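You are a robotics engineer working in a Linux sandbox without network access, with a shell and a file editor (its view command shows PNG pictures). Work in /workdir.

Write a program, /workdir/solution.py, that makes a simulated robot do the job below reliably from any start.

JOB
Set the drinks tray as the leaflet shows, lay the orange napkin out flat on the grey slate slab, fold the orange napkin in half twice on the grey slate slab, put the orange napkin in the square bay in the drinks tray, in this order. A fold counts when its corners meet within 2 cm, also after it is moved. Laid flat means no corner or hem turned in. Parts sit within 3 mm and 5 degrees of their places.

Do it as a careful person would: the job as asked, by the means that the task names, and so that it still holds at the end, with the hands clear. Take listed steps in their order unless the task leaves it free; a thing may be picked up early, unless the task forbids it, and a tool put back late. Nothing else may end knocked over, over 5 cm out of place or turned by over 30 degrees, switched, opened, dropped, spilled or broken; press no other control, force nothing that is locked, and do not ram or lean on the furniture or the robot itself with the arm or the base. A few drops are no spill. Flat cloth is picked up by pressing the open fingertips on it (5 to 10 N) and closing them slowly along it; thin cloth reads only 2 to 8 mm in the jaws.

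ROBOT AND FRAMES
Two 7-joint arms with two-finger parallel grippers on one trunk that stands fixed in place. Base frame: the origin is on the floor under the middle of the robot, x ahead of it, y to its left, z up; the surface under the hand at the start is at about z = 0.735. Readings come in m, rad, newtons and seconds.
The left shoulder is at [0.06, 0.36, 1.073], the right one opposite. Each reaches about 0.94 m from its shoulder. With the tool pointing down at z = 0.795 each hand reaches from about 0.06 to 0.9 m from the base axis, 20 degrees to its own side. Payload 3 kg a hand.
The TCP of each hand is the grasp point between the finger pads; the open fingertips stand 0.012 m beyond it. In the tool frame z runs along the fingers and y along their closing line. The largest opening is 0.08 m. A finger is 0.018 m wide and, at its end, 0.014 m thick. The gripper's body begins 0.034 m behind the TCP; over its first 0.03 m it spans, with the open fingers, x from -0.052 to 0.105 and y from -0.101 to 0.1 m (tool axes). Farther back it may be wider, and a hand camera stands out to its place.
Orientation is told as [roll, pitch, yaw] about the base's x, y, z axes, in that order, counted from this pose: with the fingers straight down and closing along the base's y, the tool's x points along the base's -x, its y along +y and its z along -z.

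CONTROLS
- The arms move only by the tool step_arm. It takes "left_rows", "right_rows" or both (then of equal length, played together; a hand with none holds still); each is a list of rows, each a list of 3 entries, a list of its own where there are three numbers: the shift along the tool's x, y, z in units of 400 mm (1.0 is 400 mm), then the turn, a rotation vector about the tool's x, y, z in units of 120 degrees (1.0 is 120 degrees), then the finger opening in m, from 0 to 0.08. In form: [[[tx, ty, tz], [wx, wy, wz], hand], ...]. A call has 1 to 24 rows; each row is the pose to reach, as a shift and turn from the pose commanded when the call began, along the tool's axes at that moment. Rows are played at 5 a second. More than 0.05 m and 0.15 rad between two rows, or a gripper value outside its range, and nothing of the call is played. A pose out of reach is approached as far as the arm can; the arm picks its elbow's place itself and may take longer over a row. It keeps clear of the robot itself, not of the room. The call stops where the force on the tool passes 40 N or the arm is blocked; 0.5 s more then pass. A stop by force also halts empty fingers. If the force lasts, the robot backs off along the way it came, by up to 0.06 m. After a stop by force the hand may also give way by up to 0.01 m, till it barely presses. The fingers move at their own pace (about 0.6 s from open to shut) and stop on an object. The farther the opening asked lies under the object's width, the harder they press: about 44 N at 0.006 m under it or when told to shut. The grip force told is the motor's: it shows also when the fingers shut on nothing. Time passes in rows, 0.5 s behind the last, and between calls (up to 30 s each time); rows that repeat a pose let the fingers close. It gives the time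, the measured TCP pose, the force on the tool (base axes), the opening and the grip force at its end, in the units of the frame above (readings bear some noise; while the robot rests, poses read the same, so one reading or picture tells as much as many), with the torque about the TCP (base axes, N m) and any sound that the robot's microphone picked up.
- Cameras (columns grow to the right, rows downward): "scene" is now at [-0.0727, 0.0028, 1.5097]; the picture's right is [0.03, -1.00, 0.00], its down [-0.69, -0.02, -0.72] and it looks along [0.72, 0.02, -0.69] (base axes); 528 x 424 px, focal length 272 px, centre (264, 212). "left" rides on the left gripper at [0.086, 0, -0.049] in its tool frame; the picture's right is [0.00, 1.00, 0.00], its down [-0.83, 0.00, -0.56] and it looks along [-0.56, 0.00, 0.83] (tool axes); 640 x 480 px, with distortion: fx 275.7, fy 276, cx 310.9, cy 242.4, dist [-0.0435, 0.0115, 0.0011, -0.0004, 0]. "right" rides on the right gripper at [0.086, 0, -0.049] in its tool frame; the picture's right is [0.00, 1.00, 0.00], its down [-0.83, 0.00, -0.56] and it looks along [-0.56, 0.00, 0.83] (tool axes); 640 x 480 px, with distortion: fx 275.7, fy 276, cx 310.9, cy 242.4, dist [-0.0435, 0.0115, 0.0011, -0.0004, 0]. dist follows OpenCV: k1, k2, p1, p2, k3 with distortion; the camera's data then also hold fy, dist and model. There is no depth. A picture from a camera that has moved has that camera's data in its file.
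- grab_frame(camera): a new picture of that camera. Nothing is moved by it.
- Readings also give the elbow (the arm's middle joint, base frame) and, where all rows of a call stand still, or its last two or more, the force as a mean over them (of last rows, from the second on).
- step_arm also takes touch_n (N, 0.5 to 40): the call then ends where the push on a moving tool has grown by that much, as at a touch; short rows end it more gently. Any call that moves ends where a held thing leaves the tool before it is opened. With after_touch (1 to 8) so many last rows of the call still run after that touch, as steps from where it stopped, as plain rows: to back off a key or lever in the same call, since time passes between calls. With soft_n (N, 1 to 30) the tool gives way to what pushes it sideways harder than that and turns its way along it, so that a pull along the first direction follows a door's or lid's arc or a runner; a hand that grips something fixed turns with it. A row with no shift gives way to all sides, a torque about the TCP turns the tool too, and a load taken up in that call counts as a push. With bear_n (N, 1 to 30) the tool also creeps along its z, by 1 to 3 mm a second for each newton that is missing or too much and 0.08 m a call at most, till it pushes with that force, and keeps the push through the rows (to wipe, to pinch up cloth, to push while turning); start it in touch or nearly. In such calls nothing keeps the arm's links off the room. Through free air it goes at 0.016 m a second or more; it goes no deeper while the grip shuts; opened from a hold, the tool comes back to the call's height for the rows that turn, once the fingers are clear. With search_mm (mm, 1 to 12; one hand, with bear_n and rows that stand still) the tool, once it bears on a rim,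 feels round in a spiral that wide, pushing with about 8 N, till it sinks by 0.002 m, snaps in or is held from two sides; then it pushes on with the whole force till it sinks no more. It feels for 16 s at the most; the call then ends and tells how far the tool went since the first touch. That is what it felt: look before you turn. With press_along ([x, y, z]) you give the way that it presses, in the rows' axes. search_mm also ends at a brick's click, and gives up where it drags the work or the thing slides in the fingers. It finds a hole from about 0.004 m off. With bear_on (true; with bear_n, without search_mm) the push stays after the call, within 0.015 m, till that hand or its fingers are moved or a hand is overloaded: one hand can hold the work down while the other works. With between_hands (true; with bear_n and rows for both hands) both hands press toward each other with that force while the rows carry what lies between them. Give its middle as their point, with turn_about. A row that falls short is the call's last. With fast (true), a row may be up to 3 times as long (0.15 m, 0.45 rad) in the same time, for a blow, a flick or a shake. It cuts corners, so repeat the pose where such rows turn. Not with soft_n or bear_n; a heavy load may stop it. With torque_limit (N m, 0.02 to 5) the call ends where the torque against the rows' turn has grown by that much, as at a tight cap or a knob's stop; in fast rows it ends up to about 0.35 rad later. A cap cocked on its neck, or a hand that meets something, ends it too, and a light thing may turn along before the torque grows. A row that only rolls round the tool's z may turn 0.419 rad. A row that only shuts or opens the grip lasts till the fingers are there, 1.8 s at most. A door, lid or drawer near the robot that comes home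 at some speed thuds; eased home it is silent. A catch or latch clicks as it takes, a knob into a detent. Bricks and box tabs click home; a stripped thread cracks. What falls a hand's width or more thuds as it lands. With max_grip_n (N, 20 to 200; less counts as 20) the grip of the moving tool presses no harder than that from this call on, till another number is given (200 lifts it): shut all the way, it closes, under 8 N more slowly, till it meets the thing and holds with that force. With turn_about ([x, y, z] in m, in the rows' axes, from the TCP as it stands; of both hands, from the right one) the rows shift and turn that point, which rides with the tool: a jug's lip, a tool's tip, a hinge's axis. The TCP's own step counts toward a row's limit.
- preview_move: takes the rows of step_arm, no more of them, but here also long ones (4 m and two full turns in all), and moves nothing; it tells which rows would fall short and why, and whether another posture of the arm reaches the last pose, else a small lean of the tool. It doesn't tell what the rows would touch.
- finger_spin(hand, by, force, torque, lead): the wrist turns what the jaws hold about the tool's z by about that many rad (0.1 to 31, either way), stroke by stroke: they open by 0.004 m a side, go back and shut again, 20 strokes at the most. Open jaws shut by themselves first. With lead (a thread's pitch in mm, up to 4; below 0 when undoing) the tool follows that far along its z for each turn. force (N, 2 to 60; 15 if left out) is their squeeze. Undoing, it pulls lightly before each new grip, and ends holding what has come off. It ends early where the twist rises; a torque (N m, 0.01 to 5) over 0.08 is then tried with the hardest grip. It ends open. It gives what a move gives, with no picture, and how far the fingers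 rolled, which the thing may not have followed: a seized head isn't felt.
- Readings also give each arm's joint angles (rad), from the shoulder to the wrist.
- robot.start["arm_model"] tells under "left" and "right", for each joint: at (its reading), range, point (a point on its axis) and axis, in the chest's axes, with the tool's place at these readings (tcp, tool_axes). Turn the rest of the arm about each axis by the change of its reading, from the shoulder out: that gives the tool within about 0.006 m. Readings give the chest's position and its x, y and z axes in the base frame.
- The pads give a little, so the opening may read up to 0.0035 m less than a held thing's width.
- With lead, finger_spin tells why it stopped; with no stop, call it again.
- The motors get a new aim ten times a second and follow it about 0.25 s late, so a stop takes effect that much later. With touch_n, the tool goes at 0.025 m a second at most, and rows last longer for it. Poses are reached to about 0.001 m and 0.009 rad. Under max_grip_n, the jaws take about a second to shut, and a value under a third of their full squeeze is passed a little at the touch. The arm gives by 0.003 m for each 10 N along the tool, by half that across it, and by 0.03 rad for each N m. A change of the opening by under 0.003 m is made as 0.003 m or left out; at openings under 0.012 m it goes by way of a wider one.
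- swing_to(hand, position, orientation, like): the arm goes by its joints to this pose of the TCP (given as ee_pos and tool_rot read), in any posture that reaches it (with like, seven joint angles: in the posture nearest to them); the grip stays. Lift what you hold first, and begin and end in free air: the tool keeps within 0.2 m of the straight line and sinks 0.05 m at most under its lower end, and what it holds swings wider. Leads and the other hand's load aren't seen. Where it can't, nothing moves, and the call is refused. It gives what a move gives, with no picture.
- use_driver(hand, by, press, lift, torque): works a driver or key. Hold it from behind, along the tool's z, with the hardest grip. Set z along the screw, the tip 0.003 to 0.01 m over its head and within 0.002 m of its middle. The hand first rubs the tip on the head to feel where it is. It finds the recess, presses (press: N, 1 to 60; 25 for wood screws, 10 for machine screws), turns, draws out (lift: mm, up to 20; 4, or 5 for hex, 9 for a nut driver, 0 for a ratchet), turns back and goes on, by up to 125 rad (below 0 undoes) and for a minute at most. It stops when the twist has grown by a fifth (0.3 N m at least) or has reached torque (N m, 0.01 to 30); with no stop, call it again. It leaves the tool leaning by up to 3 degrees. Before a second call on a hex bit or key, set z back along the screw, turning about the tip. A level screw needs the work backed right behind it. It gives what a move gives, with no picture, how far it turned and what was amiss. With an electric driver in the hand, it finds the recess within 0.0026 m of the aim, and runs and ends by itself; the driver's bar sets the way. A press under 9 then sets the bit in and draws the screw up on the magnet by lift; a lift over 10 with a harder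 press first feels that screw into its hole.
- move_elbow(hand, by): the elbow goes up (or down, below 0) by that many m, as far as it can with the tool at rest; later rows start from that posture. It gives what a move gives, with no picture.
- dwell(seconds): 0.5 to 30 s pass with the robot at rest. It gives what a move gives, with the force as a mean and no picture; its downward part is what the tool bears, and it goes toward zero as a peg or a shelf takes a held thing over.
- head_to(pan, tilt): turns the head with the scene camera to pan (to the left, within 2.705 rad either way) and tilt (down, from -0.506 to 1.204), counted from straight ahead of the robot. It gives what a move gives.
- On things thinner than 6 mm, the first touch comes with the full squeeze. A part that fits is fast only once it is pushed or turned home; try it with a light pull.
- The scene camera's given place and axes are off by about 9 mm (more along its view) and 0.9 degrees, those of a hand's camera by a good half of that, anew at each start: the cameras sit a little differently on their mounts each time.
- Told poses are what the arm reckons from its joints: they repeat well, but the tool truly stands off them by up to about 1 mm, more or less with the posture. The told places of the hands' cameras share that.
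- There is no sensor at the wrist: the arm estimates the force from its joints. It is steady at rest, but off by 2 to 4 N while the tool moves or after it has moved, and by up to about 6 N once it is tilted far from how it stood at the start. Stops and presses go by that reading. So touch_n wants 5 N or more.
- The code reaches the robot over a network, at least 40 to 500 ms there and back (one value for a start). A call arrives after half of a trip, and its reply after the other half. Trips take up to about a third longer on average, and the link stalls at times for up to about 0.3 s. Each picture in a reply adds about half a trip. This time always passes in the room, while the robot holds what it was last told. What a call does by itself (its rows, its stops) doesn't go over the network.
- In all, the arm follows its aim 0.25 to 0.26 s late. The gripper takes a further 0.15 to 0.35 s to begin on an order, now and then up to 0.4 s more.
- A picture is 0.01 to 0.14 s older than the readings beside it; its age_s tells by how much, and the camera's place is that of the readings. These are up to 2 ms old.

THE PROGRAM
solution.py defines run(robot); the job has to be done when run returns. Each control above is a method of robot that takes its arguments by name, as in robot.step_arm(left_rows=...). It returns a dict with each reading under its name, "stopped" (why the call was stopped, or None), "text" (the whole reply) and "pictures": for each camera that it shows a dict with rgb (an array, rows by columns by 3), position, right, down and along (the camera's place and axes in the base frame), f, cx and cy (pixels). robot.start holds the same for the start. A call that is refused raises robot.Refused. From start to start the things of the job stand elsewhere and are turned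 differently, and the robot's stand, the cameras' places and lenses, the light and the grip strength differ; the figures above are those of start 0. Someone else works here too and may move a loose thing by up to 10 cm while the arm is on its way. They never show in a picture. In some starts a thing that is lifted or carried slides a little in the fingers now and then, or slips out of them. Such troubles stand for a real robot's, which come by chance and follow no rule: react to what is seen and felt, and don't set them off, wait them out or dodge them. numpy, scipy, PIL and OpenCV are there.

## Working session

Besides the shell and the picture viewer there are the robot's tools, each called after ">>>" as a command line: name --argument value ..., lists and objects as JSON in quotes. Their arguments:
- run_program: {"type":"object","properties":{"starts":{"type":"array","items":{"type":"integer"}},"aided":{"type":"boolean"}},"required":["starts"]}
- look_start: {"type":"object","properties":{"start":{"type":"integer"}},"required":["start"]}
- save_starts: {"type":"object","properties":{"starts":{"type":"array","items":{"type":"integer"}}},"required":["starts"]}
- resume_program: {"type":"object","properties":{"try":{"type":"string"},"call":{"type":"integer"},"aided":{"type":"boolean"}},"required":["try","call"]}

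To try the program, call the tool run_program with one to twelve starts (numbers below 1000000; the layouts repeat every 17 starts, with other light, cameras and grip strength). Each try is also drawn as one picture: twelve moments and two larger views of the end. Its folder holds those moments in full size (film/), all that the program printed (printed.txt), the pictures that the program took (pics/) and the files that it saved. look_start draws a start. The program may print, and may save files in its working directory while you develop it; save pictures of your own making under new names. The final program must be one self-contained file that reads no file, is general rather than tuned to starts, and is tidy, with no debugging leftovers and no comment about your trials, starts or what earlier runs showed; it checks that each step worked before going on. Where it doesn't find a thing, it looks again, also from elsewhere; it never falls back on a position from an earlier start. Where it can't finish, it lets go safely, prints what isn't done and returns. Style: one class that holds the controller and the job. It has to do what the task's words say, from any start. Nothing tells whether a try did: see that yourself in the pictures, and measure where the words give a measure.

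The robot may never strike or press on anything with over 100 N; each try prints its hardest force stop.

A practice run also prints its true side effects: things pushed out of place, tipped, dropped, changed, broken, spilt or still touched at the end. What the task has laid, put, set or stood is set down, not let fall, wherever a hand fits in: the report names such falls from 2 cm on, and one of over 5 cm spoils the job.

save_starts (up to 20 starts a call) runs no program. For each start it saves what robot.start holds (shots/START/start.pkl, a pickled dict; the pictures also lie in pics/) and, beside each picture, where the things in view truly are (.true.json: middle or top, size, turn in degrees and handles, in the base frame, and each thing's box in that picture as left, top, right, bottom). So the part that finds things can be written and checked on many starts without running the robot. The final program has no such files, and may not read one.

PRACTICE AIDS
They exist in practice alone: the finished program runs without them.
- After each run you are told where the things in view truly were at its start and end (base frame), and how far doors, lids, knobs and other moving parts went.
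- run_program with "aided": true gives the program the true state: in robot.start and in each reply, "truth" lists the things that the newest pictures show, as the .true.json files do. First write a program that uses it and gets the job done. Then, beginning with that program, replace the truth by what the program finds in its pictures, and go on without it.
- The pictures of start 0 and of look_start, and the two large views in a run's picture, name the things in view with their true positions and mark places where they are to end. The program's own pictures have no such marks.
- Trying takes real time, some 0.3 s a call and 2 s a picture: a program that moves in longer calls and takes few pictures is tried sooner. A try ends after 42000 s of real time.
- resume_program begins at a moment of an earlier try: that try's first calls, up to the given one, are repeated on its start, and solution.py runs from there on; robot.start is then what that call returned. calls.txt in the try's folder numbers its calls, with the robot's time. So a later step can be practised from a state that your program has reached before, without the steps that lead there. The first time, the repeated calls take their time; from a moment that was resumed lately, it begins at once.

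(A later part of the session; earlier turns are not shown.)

```bash
cd /workdir; cat dev/p0_head.py dev/p1_motion.py dev/p5_plan.py
```

```text
"""Set the drinks tray, then spread the napkin on the slab, fold it twice and put it in the tray's bay."""

import contextlib
import itertools
from types import SimpleNamespace

import cv2
import numpy as np
from scipy import ndimage
from scipy.optimize import least_squares
from scipy.spatial.transform import Rotation

STEPS = ("set the drinks tray", "lay the napkin out flat", "fold the napkin twice", "put the napkin in the bay")
HANDS = ("left", "right")
SIDE = {"left": 1.0, "right": -1.0}
OTHER = {"left": "right", "right": "left"}
UP = np.array([0.0, 0.0, 1.0])
FINGERS_DOWN = np.diag([-1.0, 1.0, -1.0])
TABLE = 0.735
# After so many seconds no step with the napkin is begun anew.
PATIENCE = 4200

# Sections of a finger: z, half width, inner and outer face counted from the pad.
FINGER = ((0.012, 0.009, 0.0, 0.014), (-0.008, 0.009, 0.0, 0.016), (-0.009, 0.009, 0.005, 0.016),
          (-0.022, 0.011, 0.011, 0.026), (-0.04, 0.011, 0.009, 0.027))
# The hand as boxes (low and high corner) and drums (radius, from z, to z) in the tool frame.
HAND_BOXES = np.array([[(-19, -104, -122), (19, 104, -34)], [(-26, -65, -110), (26, 65, -58)], [(-32, 0, -157), (32, 90, -115)],
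                       [(-53, -17, -82), (-26, 17, -43)], [(72, -24, -88), (116, 24, -44)], [(26, -10, -100), (80, 10, -68)]]) / 1000
HAND_CORNERS = np.array([corner for box in HAND_BOXES for corner in itertools.product(*box.T)])
HAND_DRUMS = ((0.033, -0.11, -0.08), (0.044, -0.29, -0.107))
WRIST_BACK, WRIST_ASIDE, ARM_LENGTH = 0.207, 0.088, 0.719
REST_POSTURE = (-0.6, -0.5, 0.05, 2.7, 0.0, 1.0, -0.8)
# With the elbow out, a hand at the table's edge can point down and ahead: the postures for both.
EDGE_POSTURES = {"left": ((-1.4, 0.7, 1.3, 2.4, -1.0, 1.1, -0.8), (-1.8, 1.1, 1.3, 2.6, -2.3, 0.8, 0.0)),
                 "right": ((-0.1, 0.8, 1.0, 1.8, -0.9, 0.9, -0.3), (0.0, 0.9, 0.95, 1.95, -1.9, 0.7, 0.6))}
EYE, GAZE = np.array([0.086, 0.0, -0.049]), np.array([-0.56, 0.0, 0.83])

# The tray in its own frame: u runs from the bay to the glasses, v to the left of that.
TRAY_HALF = np.array([0.195, 0.102])
TRAY_TOP, TRAY_FLOOR = TABLE + 0.022, TABLE + 0.009
BAY_MIDDLE, BAY_HALF = np.array([-0.095, 0.0]), np.array([0.092, 0.094])
SEATS = {"decanter": [(0.036, 0.046)], "pot": [(0.036, -0.05)],
         "glass": [(u, v) for u in (0.106, 0.162) for v in (0.064, 0.0, -0.064)]}
SEAT_RADIUS = {"decanter": 0.0288, "pot": 0.0288, "glass": 0.0176}
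LEAFLET_WIDTH = 0.42

# The parts are round: (radius, height) from the foot up.
PROFILES = {kind: np.array(profile) / 1000 for kind, profile in {
    "decanter": [(26.5, 0), (28, 2.7), (28, 75), (12.9, 100), (12.2, 121), (14.3, 122.6), (14.9, 128)],
    "stopper": [(6.1, 0), (7.5, 3.2), (7.8, 15), (10, 15.2), (14.8, 18.2), (14.7, 30.7), (8.7, 37.3)],
    "pot": [(24.7, 0), (27.9, 3.2), (27.9, 46.6), (27.1, 48.2)],
    "lid": [(20.5, 0), (22.5, 5.8), (27.6, 6.1), (28.2, 10.6), (7.7, 15.6), (9, 27.5), (5.7, 31.2)],
    "glass": [(16.8, 0), (18.8, 54.2)],
    "ring": [(19, 0), (19, 16)]}.items()}
# Shapes whose outlines show within those of the parts.
INSIDES = {kind: np.array(profile) / 1000 for kind, profile in {
    "decanter": [(24.2, 6.5), (25.3, 73.5), (18.7, 84)],
    "pot": [(23.3, 48.2), (23.3, 48.4)],
    "lid": [(7.7, 15.6), (9, 27.5), (5.7, 31.2)],
    "glass": [(15.5, 11.4), (17, 53.8)]}.items()}
# What to look for round each part's axis: colour, height, inner and outer radius, weight.
MARKS = {
    "pot": [("yellow", 0.047, 0.0235, 0.028, 0.7), ("dark", 0.047, 0, 0.02, 0.5), ("dark", 0.047, 0.024, 0.028, -0.5), ("yellow", 0.047, 0.034, 0.04, -0.5)],
    "lid": [("yellow", 0.01, 0.012, 0.026, 0.8), ("green", 0.027, 0, 0.006, 0.4), ("green", 0.027, 0.012, 0.017, -0.8), ("yellow", 0.01, 0.033, 0.04, -0.8)],
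    "glass": [("green", 0.008, 0, 0.014, 0.6), ("green", 0.045, 0, 0.016, 0.6), ("green", 0.025, 0.025, 0.032, -1.0)],
    "decanter": [("wine", 0.012, 0, 0.023, 0.6), ("wine", 0.07, 0, 0.023, 0.6), ("wine", 0.04, 0.038, 0.05, -1.2)],
    "stopper": [("amber", 0.026, 0, 0.013, 1.2), ("amber", 0.026, 0.019, 0.027, -1.2)],
    "ring": [("walnut", 0.012, 0.008, 0.018, 1.2), ("walnut", 0.012, 0.024, 0.032, -1.5)]}
# What shows of each part however it lies: a colour, and the height and radius of a ball full of it.
BLOBS = {"pot": ("yellow", 0.022, 0.022), "lid": ("yellow", 0.008, 0.018), "glass": ("green", 0.027, 0.015),
         "decanter": ("wine", 0.043, 0.024), "stopper": ("amber", 0.024, 0.011)}
# The ways a fallen part may point: tilt from upright and step between headings, in degrees.
TUMBLES = ((0, 360), (22, 40), (45, 24), (68, 15), (90, 6), (112, 20), (137, 24), (179, 360))
# Freedoms of a fit are rows of a shift of the part's foot and a change of its axis.
SLIDING, FLOATING = np.eye(6)[:2], np.eye(6)[:3]
COUNTS = {"pot": 1, "lid": 1, "glass": 6, "decanter": 1, "stopper": 1, "ring": 1}
# How high over its foot the fingertips take each part, and how wide it is there.
GRIPS = {"decanter": (0.098, 0.027), "stopper": (0.0185, 0.029), "pot": (0.033, 0.056), "lid": (0.0175, 0.017), "glass": (0.035, 0.037)}
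# The part that each closure sits in, and how deep.
CLOSES = {"stopper": ("decanter", 0.015), "lid": ("pot", 0.006)}
# Where each hand looks from in a survey: x, y counted from the tray, z, yaw, pitch.
TOURS = {"left": ((0.66, 0.16, 0.98, 0.0, 0.15), (0.68, -0.01, 0.95, 0.0, 0.15), (0.74, 0.16, 0.98, -1.57, 0.1),
                  (0.73, 0.06, 0.94, -3.14, 0.45), (0.6, 0.1, 0.94, -3.14, 0.45)),
         "right": ((0.66, -0.02, 0.98, 0.0, 0.15), (0.64, -0.28, 0.98, 0.0, 0.15), (0.74, -0.18, 0.98, 1.57, 0.1),
                   (0.73, -0.04, 0.94, 3.14, 0.45), (0.59, -0.27, 0.95, 3.14, 0.45), (0.79, -0.3, 0.96, 3.14, 0.5))}
# Close looks at the empty tray, which pin down how each camera sits on its hand.
CLOSE_LOOKS = {"left": ((0.72, 0.08, 0.835, -1.4, 0.0), (0.75, 0.04, 0.835, -0.3, -0.15)),
               "right": ((0.74, -0.06, 0.835, 1.4, 0.0), (0.75, -0.02, 0.835, 0.3, -0.15))}
PITCHES, YAWS = np.radians(np.arange(-140, 141, 2.5)), np.radians(np.arange(-180, 180, 7.5))

NAPKIN = 0.26
# The strip of table top in front of the slab.
TABLE_MARGIN = 0.0295
# The height of the TCP with the fingertips on flat cloth, and the leans tried for that.
ON_CLOTH, LEANS = TABLE + 0.0135, sorted(np.arange(-0.6, 0.61, 0.03), key=abs)
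# The yaws at which the hands work side by side, with their cameras on the outside.
ABREAST = {"left": -np.pi / 2, "right": np.pi / 2}
# The outward directions of the right, far, left and near hem.
HEMS = np.array([(0.0, -1.0), (1.0, 0.0), (0.0, 1.0), (-1.0, 0.0)])
# How far a hem is slid out over the table's edge, try by try, and the tilt at which a finger gets under it there.
OVERHANGS, SCOOP_TILT = (0.02, 0.027, 0.02), 0.65
# How far from a corner the fingers take the hem, and what the jaws read with cloth lying flat in them.
INSET, THINNEST, THICKEST = 0.014, 0.0004, 0.007
# For each fold: the hem's length and, for each hand, how far it strokes out to its corner, how far it
# leans away from the other, and how far off it puts the hem down to allow for the way that settles.
FIRST_FOLD = dict(width=NAPKIN, strokes={"left": 0.03, "right": 0.03}, apart={"left": 0.0, "right": 0.24},
                  allowance={"left": (0.002, 0.003), "right": (-0.003, -0.004)})
SECOND_FOLD = dict(width=NAPKIN / 2, strokes={"left": 0.025, "right": 0.0}, apart={"left": 0.12, "right": 0.24},
                   allowance={"left": (-0.001, -0.001), "right": (-0.004, -0.002)})


class Unfinished(Exception):
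    """A step of the job could not be done."""


class Mishap(Exception):
    """A move with the napkin went otherwise than planned."""


def attitude(yaw=0.0, pitch=0.0, roll=0.0):
    """Tool axes (as columns) for angles counted from the fingers-down pose."""
    return Rotation.from_euler("xyz", [roll, pitch, yaw]).as_matrix() @ FINGERS_DOWN


def turn_between(a, b):
    return Rotation.from_matrix(a.T @ b).as_rotvec()


def turned(axes, rotvec):
    return axes @ rotation(rotvec)


def swing(a, b):
    """The shortest rotation vector that takes direction a to direction b."""
    normal = np.cross(a, b)
    return unit(normal) * np.arctan2(length(normal), np.sum(a * b, axis=-1))[..., None]


def rotation(rotvec):
    return Rotation.from_rotvec(rotvec).as_matrix()


def length(v):
    return np.linalg.norm(v, axis=-1)


def unit(v):
    v = np.asarray(v, float)
    return v / np.maximum(length(v), 1e-12)[..., None]


def heading(angle):
    return np.stack([np.cos(angle), np.sin(angle)], axis=-1)


def bearing(v):
    return np.arctan2(v[..., 1], v[..., 0])


def across(v):
    return np.stack([-v[..., 1], v[..., 0]], axis=-1)


def wrap(angle, period=2 * np.pi):
    return (angle + period / 2) % period - period / 2


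def ramp(value, low, high):
    return np.clip((value - low) / (high - low), 0.0, 1.0)


def at(xy, z):
    """Points of the plan view lifted to height z."""
    xy = np.asarray(xy, float)[..., :2]
    return np.concatenate([xy, np.broadcast_to(z, xy.shape[:-1])[..., None]], axis=-1)


class DrinksTrayJob:
    def __init__(self, robot):
        self.robot = robot
        self.state = dict(robot.start)
        self.opening = {hand: 0.08 for hand in HANDS}
        chest = np.array(self.state["chest position"])
        self.shoulder = {hand: chest + self.state["arm_model"][hand]["point"][0] for hand in HANDS}
        self.mount = {camera: np.zeros(6) for camera in (*HANDS, "scene")}
        self.white = {camera: np.array([210.0, 203.0, 183.0]) for camera in self.mount}
        self.tray = self.slab = self.stage = None
        self.steps_done = 0
        self.parts = []
        self.held = {hand: None for hand in HANDS}
        self.pinching = set()
        self.leaflet = self.heap = np.zeros((0, 3))

    # ------------------------------------------------------------------ motion

    def pose(self, hand):
        roll, pitch, yaw = self.state[hand + "_tool_rot"]
        return np.array(self.state[hand + "_ee_pos"]), attitude(yaw, pitch, roll)

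    def width(self, hand):
        return self.state[hand + "_width"]

    def play(self, paths, **options):
        """Run equally long lists of (position, axes, opening), one a hand; gives the reason of a stop."""
        while any(paths.values()):
            lead = max(self.rows_needed(self.pose(hand), path[0], 0.048, 0.145) for hand, path in paths.items())
            paths = {hand: self.line(self.pose(hand), path[0], lead, path[0][2]) + path[1:] for hand, path in paths.items()}
            rows = {}
            for hand, path in paths.items():
                origin, axes = self.pose(hand)
                self.opening[hand] = path[:24][-1][2]
                rows[hand + "_rows"] = [[((p - origin) @ axes / 0.4).tolist(), (turn_between(axes, r) / np.radians(120)).tolist(), float(w)]
                                        for p, r, w in path[:24]]
            self.state.update(self.robot.step_arm(**rows, **options))
            if self.state["stopped"]:
                return self.state["stopped"]
            paths = {hand: path[24:] for hand, path in paths.items()}
        return None

    @staticmethod
    def rows_needed(start, end, step, turn=0.13):
        return max(1, int(np.ceil(max(length(end[0] - start[0]) / step, length(turn_between(start[1], end[1])) / turn))))

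    @staticmethod
    def line(start, end, count, opening):
        rotvec = turn_between(start[1], end[1])
        return [(start[0] + (end[0] - start[0]) * s, turned(start[1], rotvec * s), opening)
                for s in np.arange(1, count + 1) / count]

    def through(self, hand, poses, opening=None, step=0.04, **options):
        """Move one hand along straight lines through the poses."""
        opening = self.opening[hand] if opening is None else opening
        path, last = [], self.pose(hand)
        for pose in poses:
            path += self.line(last, pose, self.rows_needed(last, pose, step), opening)
            last = pose
        return self.play({hand: path}, **options)

    def move(self, hand, position=None, axes=None, opening=None, step=0.04, **options):
        position = self.pose(hand)[0] if position is None else np.asarray(position, float)
        axes = self.pose(hand)[1] if axes is None else axes
        return self.through(hand, [(position, axes)], opening, step, **options)

    def together(self, routes, step=0.04, **options):
        """Move both hands in time with each other through as many poses each."""
        paths, last = {hand: [] for hand in routes}, {hand: self.pose(hand) for hand in routes}
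        for poses in zip(*routes.values()):
            count = max(self.rows_needed(last[hand], pose, step) for hand, pose in zip(routes, poses))
            for hand, pose in zip(routes, poses):
                paths[hand] += self.line(last[hand], pose, count, self.opening[hand])
                last[hand] = pose
        return self.play(paths, **options)

    def fingers(self, hand, openings, **options):
        return self.play({hand: [(*self.pose(hand), w) for w in openings]}, **options)

    # ------------------------------------------------------ reach and clearance

    def wrist(self, hand, positions, axes):
        """Where the wrist is for these poses of the tool, with the arm as little stretched as can be."""
        along = axes[..., 2]
        flange = positions - WRIST_BACK * along
        home = at(self.shoulder[hand] - flange, 0.0)
        return flange + WRIST_ASIDE * unit(home - np.sum(home * along, axis=-1)[..., None] * along)

    def spare_reach(self, hand, positions, axes):
        return ARM_LENGTH - length(self.wrist(hand, positions, axes) - self.shoulder[hand])

    def within_reach(self, hand, position, axes):
        short = max(0.0, 0.002 - self.spare_reach(hand, position, axes))
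        return position + short * unit(at(self.shoulder[hand] - position, 0.0)), axes

    def easy_yaw(self, hand, position):
        """The yaw at which the last joint is in the middle of its range."""
        return bearing(position - self.shoulder[hand]) - SIDE[hand] * np.pi / 4

    def surface_points(self, part):
        profile = PROFILES[part.kind]
        levels = np.union1d(profile[:, 1], np.arange(0, profile[-1, 1], 0.012))
        circle = heading(np.linspace(0, 2 * np.pi, 16, endpoint=False))
        return self.to_room(part, np.concatenate([at(np.interp(z, profile[:, 1], profile[:, 0]) * circle, z) for z in levels]))

    def obstacles(self, leave_out=None):
        deck = self.grid(-TRAY_HALF, TRAY_HALF + 0.002, 0.017)
        deck = at(self.on_tray(deck[np.any(np.abs(deck - BAY_MIDDLE) > BAY_HALF - 0.002, axis=-1)]), TRAY_TOP)
        corners = np.array([(1, 1), (-1, 1), (-1, -1), (1, -1), (1, 1)])
        walls = [at(self.on_tray(middle + half * np.linspace(corners[:-1], corners[1:], count).reshape(-1, 2)), TRAY_TOP)
                 for middle, half, count in ((0.0, TRAY_HALF, 40), (BAY_MIDDLE, BAY_HALF, 20))]
        return np.concatenate([deck, *walls, self.leaflet, self.heap] + [self.surface_points(p) for p in self.parts if p is not leave_out])

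    def clearance(self, hand, positions, axes, opening, points):
        """For each of the tool's poses, the gap between the hand and the table or the nearest point."""
        points = points[length(points - positions.mean(axis=0)) < 0.33]
        points = np.vstack([points, [[9.0, 9.0, 9.0]]]).astype(np.float32)
        x, y, z = np.moveaxis((points - positions[:, None].astype(np.float32)) @ axes.astype(np.float32), -1, 0)

        def outside(*gaps):
            depth = np.minimum(np.max(gaps, axis=0).min(axis=1), 0)
            return np.sqrt(sum(np.maximum(gap, 0) ** 2 for gap in gaps).min(axis=1)) + depth

        def beyond(value, low, high):
            return np.abs(value - float(low + high) / 2) - float(high - low) / 2

        gaps = [outside(*(beyond(v, a, b) for v, a, b in zip((x, y, z), low, high))) for low, high in HAND_BOXES]
        gaps += [outside(np.hypot(x, y) - radius, beyond(z, low, high)) for radius, low, high in HAND_DRUMS]
        thickness = 0.015 + 0.012 * ramp(-z, 0.008, 0.022)
        gaps.append(1.6 * outside(np.abs(x) - 0.01, np.abs(np.abs(y) - (opening + thickness) / 2) - thickness / 2, beyond(z, -0.035, 0.012)))
        wrist = self.wrist(hand, positions, axes)
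        for back in (0.0, 0.08, 0.16):
            joint = wrist + back * unit(self.shoulder[hand] - wrist)
            gaps += [length(points - joint[:, None]).min(axis=1) - 0.075, joint[:, 2] - 0.06 - TABLE]
        gaps.append(positions[:, 2] + (axes[:, 2] @ HAND_CORNERS.T).min(axis=1) - TABLE)
        return np.min(gaps, axis=0)

    def lean_and_twist(self, hand, position, axes):
        """The tool's lean as a rotation vector, and its yaw counted within the range of the last joint."""
        lean = swing(-UP, axes[..., 2])
        yaw = bearing(-(rotation(-lean) @ axes)[..., 0])
        easy = self.easy_yaw(hand, position)
        return lean, easy + wrap(yaw - easy)

    def sweep(self, hand, start, end, count):
        """Poses from start to end that take the wrist the way round that it can go."""
        (lean0, yaw0), (lean1, yaw1) = self.lean_and_twist(hand, *start), self.lean_and_twist(hand, *end)
        return [self.within_reach(hand, start[0] + (end[0] - start[0]) * s,
                                  rotation(lean0 + (lean1 - lean0) * s) @ attitude(yaw0 + (yaw1 - yaw0) * s))
                for s in np.linspace(0, 1, count)]

    def travel(self, hand, position, axes, opening=None):
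        """Rise as little as clears everything on the way, go over and sink to the pose."""
        position, (here, facing) = np.asarray(position, float), self.pose(hand)
        points = self.obstacles()
        lowest = max(here[2], position[2])
        for height in np.arange(lowest, max(lowest, 1.06) + 0.001, 0.015):
            route = self.sweep(hand, (at(here, height), facing), (at(position, height), axes), 16)
            if all(self.passes(hand, pose, points) for pose in route):
                break
        rise = self.line(self.pose(hand), route[0], self.rows_needed(self.pose(hand), route[0], 0.03), self.opening[hand])
        opening = self.opening[hand] if opening is None else opening
        rows = sum(max(length(b[0] - a[0]) / 0.04, length(turn_between(a[1], b[1])) / 0.13) for a, b in zip(route, route[1:]))
        over = [(*pose, opening) for pose in self.sweep(hand, route[0], route[-1], int(rows) + 2)]
        sink = self.line(route[-1], (position, axes), self.rows_needed(route[-1], (position, axes), 0.025), opening)
        return self.play({hand: rise + over + over[-1:] + sink})

    def passes(self, hand, pose, points):
        if self.held[hand]:
            load = self.surface_points(self.carried(hand, pose))
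            centre = load.mean(axis=0)
            under = length((points - centre)[:, :2]) < length((load - centre)[:, :2]).max() + 0.015
            if points[under, 2].max(initial=TABLE) + 0.012 > load[:, 2].min():
                return False
        return self.clearance(hand, pose[0][None], pose[1][None], 0.07, points)[0] > 0.018

    def swing_arm(self, hand, position, axes, posture=None):
        """Go by the joints to this pose, in the posture nearest to a given one; False if the arm cannot."""
        options = {"like": list(posture)} if posture else {}
        angles = Rotation.from_matrix(axes @ FINGERS_DOWN).as_euler("xyz")
        try:
            self.state.update(self.robot.swing_to(hand=hand, position=position.tolist(), orientation=angles.tolist(), **options))
        except self.robot.Refused:
            return False
        return True

    def park(self, hand):
        """Bring a hand out of the way, and its arm back to an easy posture."""
        rest = np.array([0.38, SIDE[hand] * 0.56, 1.03])
        axes = attitude(self.easy_yaw(hand, rest))
        if length(self.pose(hand)[0] - rest) > 0.02:
            self.travel(hand, rest, axes)
        x, _, z = self.pose(hand)[0]
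        if z > TABLE + (0.08 if x < 0.52 else 0.2) and np.abs(np.subtract(self.state[hand + "_joint angles"], REST_POSTURE)).max() > 0.5:
            if not self.swing_arm(hand, rest, axes, REST_POSTURE) and self.swing_arm(hand, rest, axes):
                self.swing_arm(hand, rest, axes, REST_POSTURE)

    def make_room_for(self, hand):
        self.park(OTHER[hand])
        joints = self.state[hand + "_joint angles"]
        if (abs(joints[2]) > 1.0 or abs(joints[4]) > 2.0) and not self.held[hand] and hand not in self.pinching:
            self.park(hand)

    def inspect(self, point, count=3, distance=0.25):
        """Pictures of a point from sides as different as one hand can get to."""
        hand = "left" if point[1] > 0.03 else "right"
        pitches, yaws = (angles.ravel() for angles in np.meshgrid([0.9, 0.6, 0.3, 0.1, -0.1], YAWS[::2]))
        axes = Rotation.from_euler("yz", np.c_[pitches, yaws]).as_matrix() @ FINGERS_DOWN
        positions, gazes = point - axes @ (EYE + distance * GAZE), axes @ GAZE
        twist = np.abs(self.lean_and_twist(hand, positions, axes)[1] - self.easy_yaw(hand, positions))
        room = self.clearance(hand, positions, axes, 0.08, self.obstacles())
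        merit = np.minimum(20 * self.spare_reach(hand, positions, axes), 0) - 10 * (twist > 2.7) - 10 * (room < 0.02) - 0.02 * twist
        self.make_room_for(hand)
        views, apart = [], 2.0 - gazes[:, 2]
        for _ in range(count):
            best = np.argmax(merit + apart)
            apart = np.minimum(apart, length(gazes - gazes[best]))
            self.travel(hand, positions[best], axes[best], 0.08)
            views.append(self.look(hand))
        return views
```

```bash
cd /workdir; cat dev/p6_tray.py
```

```text
    # ----------------------------------------------------------- taking stock

    def tour(self, hand):
        """Pictures of the tray and the table round it from this hand's side."""
        self.make_room_for(hand)
        views = []
        for x, y, z, yaw, pitch in TOURS[hand] if self.mount[hand].any() else CLOSE_LOOKS[hand] + TOURS[hand]:
            self.travel(hand, (x, self.tray[1] + y, z + 0.08 * bool(self.held[hand])), attitude(yaw, pitch), None if self.held[hand] else 0.08)
            views.append(self.look(hand))
        return views

    def locate_tray(self, views):
        """Find the tray in one hand's pictures and, the first time, the mount of that hand's camera from it."""
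        hand = views[0].camera
        mount = self.mount[hand]
        calibrate = None if mount.any() else hand
        rough = self.spot_tray(views, None if calibrate else self.tray)
        flipped = np.append(self.on_tray(2 * BAY_MIDDLE, rough), rough[2] + np.pi)
        fits = []
        for guess in (self.tray, rough, flipped) if calibrate else (self.tray, rough):
            self.tray, self.mount[hand] = guess, mount
            self.follow_tray()
            fits.append((np.median(self.fit_tray(views, (18, 10, 5), calibrate)), self.tray, self.mount[hand]))
        _, self.tray, self.mount[hand] = max(fits, key=lambda fit: fit[0])
        for view in views:
            self.mask_fingers(view)
        found = np.median(self.fit_tray(views, (3, 2), calibrate)) > 0.5
        self.follow_tray()
        if not found:
            self.mount[hand] = mount
        elif calibrate:
            self.balance_colours(views)
        return found

    def find_tray(self, hand):
        """The pictures of a tour that shows the tray; the head looks for it anew if a tour does not."""
        for _ in range(3):
            views = self.tour(hand)
            if self.locate_tray(views):
                return views[-len(TOURS[hand]):]
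            self.park(hand)
            self.tray = self.spot_tray([self.look("scene")])
            self.follow_tray()
        raise Unfinished("the tray is not found")

    def tray_stays(self, view, least):
        """Correct the tray's pose from a picture; False if too few of its edges are where they were."""
        before = self.tray
        if self.fit_tray([view], (6, 3, 2))[0] < least:
            self.tray = before
            return False
        self.follow_tray()
        return True

    def survey(self):
        """Find the tray, the leaflet, the parts that sit in their places and the loose ones."""
        self.parts = [part for part in self.parts if part.seat is not None]
        views = self.find_tray("left") + self.find_tray("right")
        self.find_leaflet(views)
        self.find_heap(views)
        seated = [goal for goal in self.goals() if self.sits_well(views, goal)]
        self.parts = [goal for goal in self.goals() if any(top.seat == goal.seat and top.foot[2] >= goal.foot[2] for top in seated)]
        for kind in COUNTS:
            if self.missing(kind):
                self.parts += self.detect(views, kind, self.missing(kind))
        for kind in BLOBS:
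            for point in self.blobs(views, kind, self.missing(kind) + 2) if self.missing(kind) else ():
                part = self.fit_tumbled(self.inspect(point), kind, point)
                least = 0.33 if np.any(length((self.heap - point)[:, :2]) < 0.02) else 0.15
                new = all(length(self.middle(part) - self.middle(other)) > 0.02 for other in self.of_kind(kind))
                if new and part.quality > 0.5 and part.quality * part.vote > least:
                    self.parts.append(part)
                if not self.missing(kind):
                    break

    def missing(self, kind):
        return COUNTS[kind] - len(self.of_kind(kind))

    def of_kind(self, kind):
        return [part for part in self.parts if part.kind == kind]

    def follow_tray(self):
        for part in self.parts:
            if part.seat is not None:
                part.foot[:2] = self.on_tray(part.seat)

    # ---------------------------------------------------------- choosing grips

    @staticmethod
    def grip_poses(part, pitches, yaws):
        """The tool's poses for grips on the part with these angles to its axis."""
        pitches, yaws = (angles.ravel() for angles in np.meshgrid(pitches, yaws, indexing="ij"))
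        slant = np.minimum(np.abs(pitches), 1.3)
        heights = GRIPS[part.kind][0] + 0.012 * np.cos(slant) + 0.009 * np.sin(slant)
        axes = rotation(swing(UP, part.axis)) @ Rotation.from_euler("yz", np.c_[pitches, yaws]).as_matrix() @ FINGERS_DOWN
        short = 0.004 * ramp(slant, 0.4, 0.7)
        return part.foot + (heights - short * np.cos(slant))[:, None] * part.axis - short[:, None] * axes[..., 2], axes

    def grip_costs(self, hand, part, spread):
        """For each pitch and yaw, how cramped and awkward a grip on the part is."""
        positions, axes = self.grip_poses(part, PITCHES, YAWS)
        opening = GRIPS[part.kind][1] + spread
        lean, twist = self.lean_and_twist(hand, positions, axes)
        twist = np.abs(twist - self.easy_yaw(hand, positions))
        spare = np.minimum(self.spare_reach(hand, positions, axes), self.spare_reach(hand, positions + 0.06 * UP, axes))
        tips = positions[:, 2] - np.abs(axes[:, 2]) @ [0.009, opening / 2 + 0.014, 0.012]
        possible = (spare > 0.003) & (spare < 0.5) & (twist < 2.7) & (length(lean) < 1.3)
        possible &= (tips > self.surface_points(part)[:, 2].min() + 0.001) & (SIDE[hand] * positions[:, 1] > -0.24)
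        costs = np.full(len(positions), np.inf)
        if possible.any():
            room = self.clearance(hand, positions[possible], axes[possible], opening, self.obstacles(part))
            grazing_view = ramp((axes @ GAZE)[:, 2], -0.8, -0.45)
            awkward = 0.8 * length(lean) ** 2 + 0.5 * grazing_view + 0.4 * ramp(spare, 0.02, 0.0) + 0.3 * ramp(twist, 2.3, 2.7) + 0.02 * twist
            costs[possible] = 8 * np.exp(-room / 0.005) + awkward[possible]
        return costs.reshape(len(PITCHES), len(YAWS))

    def plan_move(self, part, goal, known):
        """The cheapest hand, pitch and yaws to take the part and put it at the goal."""
        plans = []
        for hand in HANDS:
            for end in (part, goal):
                if (hand, id(end)) not in known:
                    known[hand, id(end)] = self.grip_costs(hand, end, 0.016 if end.seat is None else 0.008)
            wheeling = 0.2 * np.abs(np.sin(PITCHES))[:, None, None] * wrap(YAWS[:, None] - YAWS) ** 2 * (part.axis @ goal.axis > 0.99)
            total = known[hand, id(part)][:, :, None] + known[hand, id(goal)][:, None, :] + wheeling
            pitch, take, put = np.unravel_index(total.argmin(), total.shape)
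            plans.append(SimpleNamespace(cost=1.0 + total.min(), hand=hand, part=part, goal=goal, pitch=PITCHES[pitch], take=YAWS[take], put=YAWS[put]))
        return min(plans, key=lambda plan: plan.cost)

    def halfway_spots(self, part, margin):
        """Free places in front of the tray and in its bay where the part can be put down, the roomiest first."""
        places = self.grid((0.55, self.tray[1] - 0.2), (0.82, 0.14), 0.01).reshape(-1, 2)
        inside = self.in_tray(places)
        in_bay = np.all(np.abs(inside - BAY_MIDDLE) < BAY_HALF - margin, axis=1)
        others = np.concatenate([self.heap] + [self.surface_points(other) for other in self.parts if other is not part])[:, :2]
        room = length(places[:, None] - others).min(axis=1)
        score = np.where((room > margin) & (in_bay | (np.abs(inside[:, 1]) > TRAY_HALF[1] + margin)), np.minimum(room, margin + 0.03), -1.0)
        score -= 0.05 * length(places - [0.6, 0.0])
        spots = []
        while score.max() > 0 and len(spots) < 3:
            best = score.argmax()
            spots.append(at(places[best], TRAY_FLOOR if in_bay[best] else TABLE))
            score[length(places - places[best]) < 0.08] = -1.0
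        return spots

    def plan_step(self, candidates, goal):
        """The move to the goal or, where new grips on the way are easier, the first move of that way."""
        known = {}
        direct = min((self.plan_move(part, goal, known) for part in candidates), key=lambda plan: (plan.cost, -plan.part.axis[2]))
        part, ways = direct.part, [(direct.cost, direct)]
        if direct.cost > 3.5:
            radius, height = PROFILES[part.kind].max(axis=0)
            standing = [self.part(part.kind, spot) for spot in self.halfway_spots(part, 0.04)]
            lying = [self.part(part.kind, spot + radius * UP - axis * height / 2, axis)
                     for spot in (self.halfway_spots(part, max(0.04, height / 2 + 0.01)) if part.axis[2] < 0.8 else ())
                     for axis in at(heading(YAWS[::6]), 0.0)]
            everything, self.parts = self.parts, [other for other in self.parts if other is not part]
            onward = [(0.0, goal)]
            for stops in (standing, lying):
                may_roll = [stop.axis[2] < 0.5 and stop.foot[2] < TRAY_FLOOR + radius - 0.001 for stop in stops]
                onward += [(2 * risk + min(rest + self.plan_move(stop, then, known).cost for rest, then in onward), stop)
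                           for risk, stop in zip(may_roll, stops)]
            ways = [(rest + plan.cost, plan) for rest, stop in onward for plan in [self.plan_move(part, stop, known)]]
            self.parts = everything
        cost, plan = min(ways, key=lambda way: way[0])
        plan.total = cost
        return plan

    # --------------------------------------------------------- setting the tray

    def carried(self, hand, pose=None):
        """The held part as it is in the room when the tool has this pose."""
        position, axes = pose or self.pose(hand)
        held = self.held[hand]
        return self.part(held.kind, position + axes @ held.foot, axes @ held.axis)

    def note_held(self, hand, part):
        position, axes = self.pose(hand)
        self.held[hand] = self.part(part.kind, (part.foot - position) @ axes, part.axis @ axes)

    def see_again(self, hand, part, span, doubt=0.0):
        """Correct a loose part's place from a new picture, less so in depth where that is in doubt; False if it is not there."""
        upright = part.axis[2] > 0.95
        freedoms = SLIDING if upright else np.vstack([SLIDING, self.pivoting(part, self.middle(part), UP)])
        hidden = PROFILES["ring"][-1, 1] if part.kind == "stopper" and upright else 0.0
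        seen = self.fit_part([self.look(hand)], part, span, freedoms, hidden)
        if seen.quality > 0.45:
            ahead = unit(at(np.cross(self.pose(hand)[1][:, 1], UP), 0.0))
            part.foot, part.axis = seen.foot - doubt * upright * ((seen.foot - part.foot) @ ahead) * ahead, seen.axis
        return seen.quality > 0.45

    def take(self, plan):
        """Grip the part; False if it is not there."""
        hand, part, width = plan.hand, plan.part, GRIPS[plan.part.kind][1]

        def grip():
            return [pose[0] for pose in self.grip_poses(part, plan.pitch, plan.take)]

        self.make_room_for(hand)
        above = self.surface_points(part)[:, 2].max() + 0.03
        if self.travel(hand, at(grip()[0], above), grip()[1], width + 0.016) or not self.see_again(hand, part, 0.007):
            return False
        self.move(hand, at(grip()[0], above), grip()[1])
        self.move(hand, *grip(), step=0.005, touch_n=7)
        if self.pose(hand)[0][2] > grip()[0][2] + 0.004 or not self.see_again(hand, part, 0.004, 0.6):
            return False
        self.move(hand, *grip())
        self.fingers(hand, [width + 0.008, width + 0.002, width - 0.004, 0.0])
        if abs(self.width(hand) - width) > 0.007:
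            self.fingers(hand, [width + 0.016])
            return False
        self.parts = [other for other in self.parts if other is not part]
        self.see_again(hand, part, 0.003, 0.8)
        self.note_held(hand, part)
        return True

    def holds(self, hand):
        return self.width(hand) > GRIPS[self.held[hand].kind][1] / 2

    def bring(self, hand, position, axes):
        """Travel with the held part; False if it is lost on the way or the hand does not get there."""
        for _ in range(3):
            if self.travel(hand, position, axes):
                self.fingers(hand, [0.0] * 2)
            if not self.holds(hand) or length(self.pose(hand)[0] - position) < 0.015:
                return self.holds(hand)
        return False

    def check_held(self, view, hidden=0.0):
        """Follow the held part if it has clearly slid or turned between the pads."""
        part, (position, axes) = self.carried(view.camera), view.tool
        freedoms = np.vstack([axes.T[::2] @ FLOATING, self.pivoting(part, position, axes[:, 1])])
        still = self.fit_part([view], part, 0.0005, axes.T[1:2] @ FLOATING, hidden)
        moved = max((self.fit_part([view], part, span, freedoms, hidden) for span in (0.003, 0.007, 0.012)), key=lambda fit: fit.quality)
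        if moved.quality > max(0.55, still.quality + 0.2):
            self.note_held(view.camera, moved)

    def pose_for(self, hand, goal, axes):
        """The tool's pose near these axes that brings the held part to the goal."""
        held = self.held[hand]
        axes = rotation(swing(axes @ held.axis, goal.axis)) @ axes
        return goal.foot - axes @ held.foot, axes

    def aim_at_seat(self, view, goal):
        """Correct the goal from a picture taken over it; False if the tray is not where it was."""
        self.paint_part(view, view.free, self.carried(view.camera), 0, 0.003)
        stays = self.tray_stays(view, 0.4)
        goal.foot[:2] = self.on_tray(goal.seat)
        return stays

    def put(self, plan):
        """Set the held part down at the plan's goal; False if it is lost or does not go in."""
        hand, goal = plan.hand, plan.goal
        depth = CLOSES[goal.kind][1] if goal.kind in CLOSES else TRAY_TOP - TRAY_FLOOR
        axes = self.grip_poses(goal, plan.pitch, plan.put)[1][0]
        for reach in (4, 6, 9):
            position, axes = self.pose_for(hand, goal, axes)
            if not self.bring(hand, position + (depth + 0.02) * UP, axes):
                return False
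            view = self.look(hand)
            self.check_held(view)
            if goal.seat is not None and not self.aim_at_seat(view, goal):
                self.find_tray(hand)
                goal.foot[:2] = self.on_tray(goal.seat)
                if not self.bring(hand, self.pose_for(hand, goal, axes)[0] + (depth + 0.02) * UP, axes):
                    return False
            position, axes = self.pose_for(hand, goal, axes)
            self.move(hand, position + (depth + 0.005) * UP, axes, step=0.01)
            self.move(hand, position + (depth + 0.003) * UP, axes)
            self.move(hand, position - 0.006 * UP, axes, step=0.003, touch_n=6)
            if self.holds(hand) and goal.seat is not None and self.pose(hand)[0][2] > position[2] + 0.0015:
                self.feel_for_seat(hand, goal, reach)
                self.check_held(self.look(hand), depth)
            if not self.holds(hand):
                return False
            if self.middle(self.carried(hand))[2] < self.middle(goal)[2] + min(0.005, depth / 2):
                self.let_go(hand, goal)
                return True
        return False

    def feel_for_seat(self, hand, goal, reach):
        """Search round with the held part; as long as that stays on the rim, it slides up in the fingers as they sink."""
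        before = self.carried(hand)
        found = self.fingers(hand, [0.0] * 3, bear_n=8, search_mm=reach, press_along=(-UP @ self.pose(hand)[1]).tolist())
        on_rim = abs(before.foot[2] - TRAY_TOP) < 0.004 and goal.kind not in CLOSES
        if on_rim and not found and self.carried(hand).foot[2] > before.foot[2] - 0.008:
            self.note_held(hand, self.part(goal.kind, at(self.carried(hand).foot, TRAY_TOP), before.axis))

    def let_go(self, hand, part):
        self.fingers(hand, [GRIPS[part.kind][1] + 0.008] * 2)
        self.held[hand] = None
        self.parts.append(part)
        self.move(hand, self.pose(hand)[0] + 0.04 * UP, step=0.02)

    def sits_well(self, views, part):
        depth = CLOSES[part.kind][1] if part.kind in CLOSES else TRAY_TOP - TRAY_FLOOR
        views = [view for view in views if self.in_sight(view, self.project(view, self.middle(part)[None]), self.unhidden(view, part))[0]]
        if not views or self.colour_vote(views, part) < 0.25:
            return False
        fits = [self.fit_part([view], part, 0.003, SLIDING, depth + 0.001) for view in views]
        return np.median([fit.quality for fit in fits]) > 0.55 and length(np.median([fit.foot for fit in fits], axis=0) - part.foot) < 0.0036

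    def confirm(self, plan):
        """See that a part just let go sits in its place, pressing a closure home if it stands proud."""
        hand, part = plan.hand, plan.goal
        if self.sits_well([self.look(hand)], part):
            return True
        if part.kind in CLOSES:
            axes = self.pose(hand)[1]
            top = part.foot + PROFILES[part.kind][-1, 1] * UP - 0.012 * axes[:, 2]
            self.move(hand, top + 0.025 * UP, axes, 0.0)
            self.move(hand, top - 0.01 * UP, step=0.003, touch_n=15)
            self.move(hand, top + 0.03 * UP, step=0.02)
        views = self.inspect(self.middle(part), 2)
        self.fit_tray(views)
        self.follow_tray()
        if not self.sits_well(views, part):
            part.seat = None
        return part.seat is not None

    def goals(self):
        """The parts as the leaflet shows them, in its order."""
        goals = []
        for closure, (base, depth) in CLOSES.items():
            for kind, rise in ((base, 0.0), (closure, PROFILES[base][-1, 1] - depth)):
                goals.append(self.part(kind, at(self.on_tray(SEATS[base][0]), TRAY_FLOOR + rise), seat=SEATS[base][0]))
        far_first = sorted(SEATS["glass"], key=lambda seat: seat[0] / 2 - self.on_tray(seat)[0])
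        return goals + [self.part("glass", at(self.on_tray(seat), TRAY_FLOOR), seat=seat) for seat in far_first]

    def open_goals(self):
        return [goal for goal in self.goals() if all(part.seat != goal.seat for part in self.of_kind(goal.kind))]

    def seat_part(self, goal):
        """Bring a part to its seat; False if it is not found, is lost or does not sit well."""
        for _ in range(5):
            goal.foot[:2] = self.on_tray(goal.seat)
            candidates = [part for part in self.of_kind(goal.kind) if part.seat is None]
            candidates = [part for part in candidates if np.all(np.abs(self.in_tray(part.foot)) < TRAY_HALF)] or candidates
            for part in candidates:
                if length(part.foot - goal.foot) < 0.003 and part.axis[2] > 0.995:
                    part.foot, part.axis, part.seat = goal.foot, UP, goal.seat
                    return True
            plan = self.plan_step(candidates, goal) if candidates else None
            if not plan or (plan.cost > 4.5 and self.draw_clear(plan.part)):
                return False
            if plan.total > 60:
                raise Unfinished(f"the hands cannot get at the {goal.kind}")
            if not self.take(plan):
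                return False
            if not self.put(plan):
                self.put_back(plan)
                return False
            if plan.goal is goal:
                return self.confirm(plan)
        return False

    def draw_clear(self, part):
        """Slide a fallen part away from what it has rolled against, with the fingertips astride its top; False if that is not done."""
        body, middle, radius = self.surface_points(part), self.middle(part), PROFILES[part.kind][:, 0].max()
        others = self.obstacles(part)
        others = others[length(others[:, None] - body).min(axis=1) < 0.022]
        if part.axis[2] > 0.8 or not len(others) or body[:, 2].min() > TRAY_FLOOR + 0.005:
            return False
        spots = middle[:2] + [[0.0], [0.035]] * unit(middle[:2] - others[:, :2].mean(axis=0))
        for hand, yaw in itertools.product(sorted(HANDS, key=lambda hand: -SIDE[hand] * middle[1]), (0.0, np.pi)):
            route = [self.footing(hand, spot, [bearing(part.axis) + yaw], radius, np.ptp(body[:, 2])) for spot in spots]
            if all(axes is not None for axes in route):
                self.make_room_for(hand)
                self.travel(hand, at(middle, body[:, 2].max() + 0.03), route[0], radius)
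                self.move(hand, middle, step=0.004, touch_n=6)
                self.move(hand, at(spots[1], self.pose(hand)[0][2]), step=0.004, bear_n=4, press_along=(-UP @ route[0]).tolist())
                self.move(hand, self.pose(hand)[0] + 0.04 * UP, step=0.005)
                return True
        return False

    def put_back(self, plan):
        """Set a part that would not go in down where that is easiest, be it where it was taken from."""
        stops = [plan.part] + [self.part(plan.part.kind, spot) for spot in self.halfway_spots(plan.part, 0.04)]
        costs = np.array([self.grip_costs(plan.hand, stop, 0.016)[PITCHES == plan.pitch][0] for stop in stops])
        plan.goal, plan.put = stops[costs.min(axis=1).argmin()], YAWS[costs.argmin() % len(YAWS)]
        if self.holds(plan.hand) and not self.put(plan) and self.holds(plan.hand):
            raise Unfinished(f"the {plan.part.kind} cannot be set down")
        self.held[plan.hand] = None

    def set_tray(self):
        """Fill the seats, taking stock anew after anything unforeseen and at the end."""
        self.tray = self.spot_tray([self.view_of("scene", self.robot.start["pictures"]["scene"])])
        self.survey()
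        for _ in range(10):
            for goal in self.open_goals():
                if not self.seat_part(goal):
                    break
            self.survey()
            if not self.open_goals():
                return
        raise Unfinished("the tray lacks its " + ", ".join(goal.kind for goal in self.open_goals()))
```

```bash
cd /workdir; ls runs/049_start142 | head -20; head -c 3000 runs/049_start142/printed.txt; echo; echo ------; head -c 3000 runs/049_start150/printed.txt
```

```text
001sv.pkl
002sv.pkl
003sv.pkl
004sv.pkl
005sv.pkl
006sv.pkl
007sv.pkl
008sv.pkl
009sv.pkl
010sv.pkl
011sv.pkl
012sv.pkl
013sv.pkl
014sv.pkl
015sv.pkl
016tdecanter.pkl
017tdecanter.pkl
018tdecanter.pkl
019pdecanter.pkl
020pdecanter.pkl

------
```

```bash
cd /workdir; for r in runs/0*; do if [ -f $r/printed.txt ]; then n=$(grep -c "left the tool" $r/printed.txt); [ $n -gt 0 ] && echo $r $n; fi; done | tr '\n' ' ' | cut -c1-1500
```

```text
runs/004_start0 2 
```

```bash
cd /workdir; ls runs/049_start142 | tail -20; cat dev/lg.sh; cat dev/xp.py | head -120
```

```text
207sv.pkl
208sv.pkl
209sv.pkl
210sv.pkl
211sv.pkl
212sv.pkl
213sv.pkl
214sv.pkl
215sv.pkl
216sv.pkl
217sv.pkl
218sv.pkl
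219sv.pkl
calls.txt
film
film.png
log.txt
pics
printed.txt
solution.py
#!/bin/bash
# unusual lines of a run's log
for r in "$@"; do echo "== $r"; grep -v "changed by as\|^   tray\|^   fit\|take True\|^PLAN.*cost [0-3]\.[0-9].*\]  [0-9]\|put True \[ *-\?[012]\.[0-9]\? \+-\?[012]\.[0-9]\? \+-\?[012]\.[0-9]\? *\]" runs/$r/log.txt | sed 's/stopped in row/row/; s/ hand out of reach, approached as far as the arm can//' | cut -c1-${W:-215}; done
import glob,traceback
class XP(X):
    def look(s,c):
        v=super().look(c)
        if s.slab is not None: s.ntop=s.n; s.tell(s.tag)
        return v
    def tell(s,tag):
        try:
            n=s.nap(); C=s.corners()
            print('SHOT',s.n,tag,s.state['time_s'],'open',n['lies_open'],'top',n['top_z'],np.round((C-[0,0,TABLE])*1e3).astype(int).tolist(),'sides',np.round(length(C-np.roll(C,1,0))*1e3))
        except Exception as e: print('SHOT',s.n,tag,'no truth')
    def mark(s,a,b):
        f=glob.glob(f'{s.ntop:03d}*.pkl')[0]; d=pickle.load(open(f,'rb')); d.setdefault('marks',[]).append((a,b)); pickle.dump(d,open(f,'wb'))
    def survey_napkin(s):
        s.tag='top'; n=super().survey_napkin(); s.tag='mid'
        print(f'NAP {n.share:.2f}',n.whole.astype(int),np.round(length(n.sides)*1e3).astype(int)); return n
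    def pinch(s,h,spot,axes,*a):
        if axes is not None: d=axes[:2,1]*s.opening[h]/2; s.mark(spot-d,spot+d)
        try: super().pinch(h,spot,axes,*a)
        finally: s.log('pinch',h)
    def drag(s,a,b,*k): s.mark(a,b); super().drag(a,b,*k)
    def hang(s,*a):
        r=super().hang(*a); print(f'SPAN {r:.3f}'); return r
    ROUNDS=24; ntop=0
    def study(s,cams):
        n=s.ntop; s.tag='study'
        for c in cams: s.look(c)
        s.tag='mid'; s.ntop=n
    def corner_below(s,*a):
        s.tag='low'
        try: return super().corner_below(*a)
        finally: s.tag='mid'
    def gaps(s,m):
        C=s.corners(); D=length(C[:,None]-C[None]); print('GAPS',m,np.sort(np.round(D[np.triu_indices(4,1)]*1e3).astype(int)))
    def note(s,m):
        if isinstance(m,Exception): print('MISHAP',m,[f.name for f in traceback.extract_tb(m.__traceback__)][1:],s.state['time_s'])
        else: print('NOTE',*m)
    def find_slab(s,v):
        super().find_slab(v); print('INIT',s.slab.ravel(),s.stage,s.state['time_s']); s.keep()
    def prepare(s):
        try: s.set_tray()
        except Unfinished as e: print('TRAY',e); raise
        s.tag='start'; s.find_slab(s.view_from_above(np.array([0.69,s.tray[1]+0.37])))
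        print('INIT',s.slab.ravel(),s.stage,s.state['time_s']); s.keep()
    KEEP=('mount','white','tray','parts','leaflet','heap','slab','stage')
    def keep(s): pickle.dump({k:getattr(s,k) for k in s.KEEP},open('state.pk','wb'))
    @classmethod
    def resume(cls,robot,run):
        st=pickle.load(open(sorted(glob.glob(f'/workdir/runs/{run}/*.pkl'))[0],'rb'))['st']; st.update({k:v for k,v in robot.start.items() if k!='pictures'})
        st.update(robot.dwell(seconds=0.5))
        s=cls(SimpleNamespace(start=st)); s.robot=robot; s.__dict__.update(pickle.load(open(f'/workdir/runs/{run}/state.pk','rb'))); s.keep()
        s.opening={h:0.0 if s.width(h)<0.012 else min(0.08,s.width(h)) for h in HANDS}; print('INIT'); return s
def guarded(f):
    def run(robot):
        try: f(robot)
        except Exception: print('CRASH',traceback.format_exc()[-700:])
    return run
```

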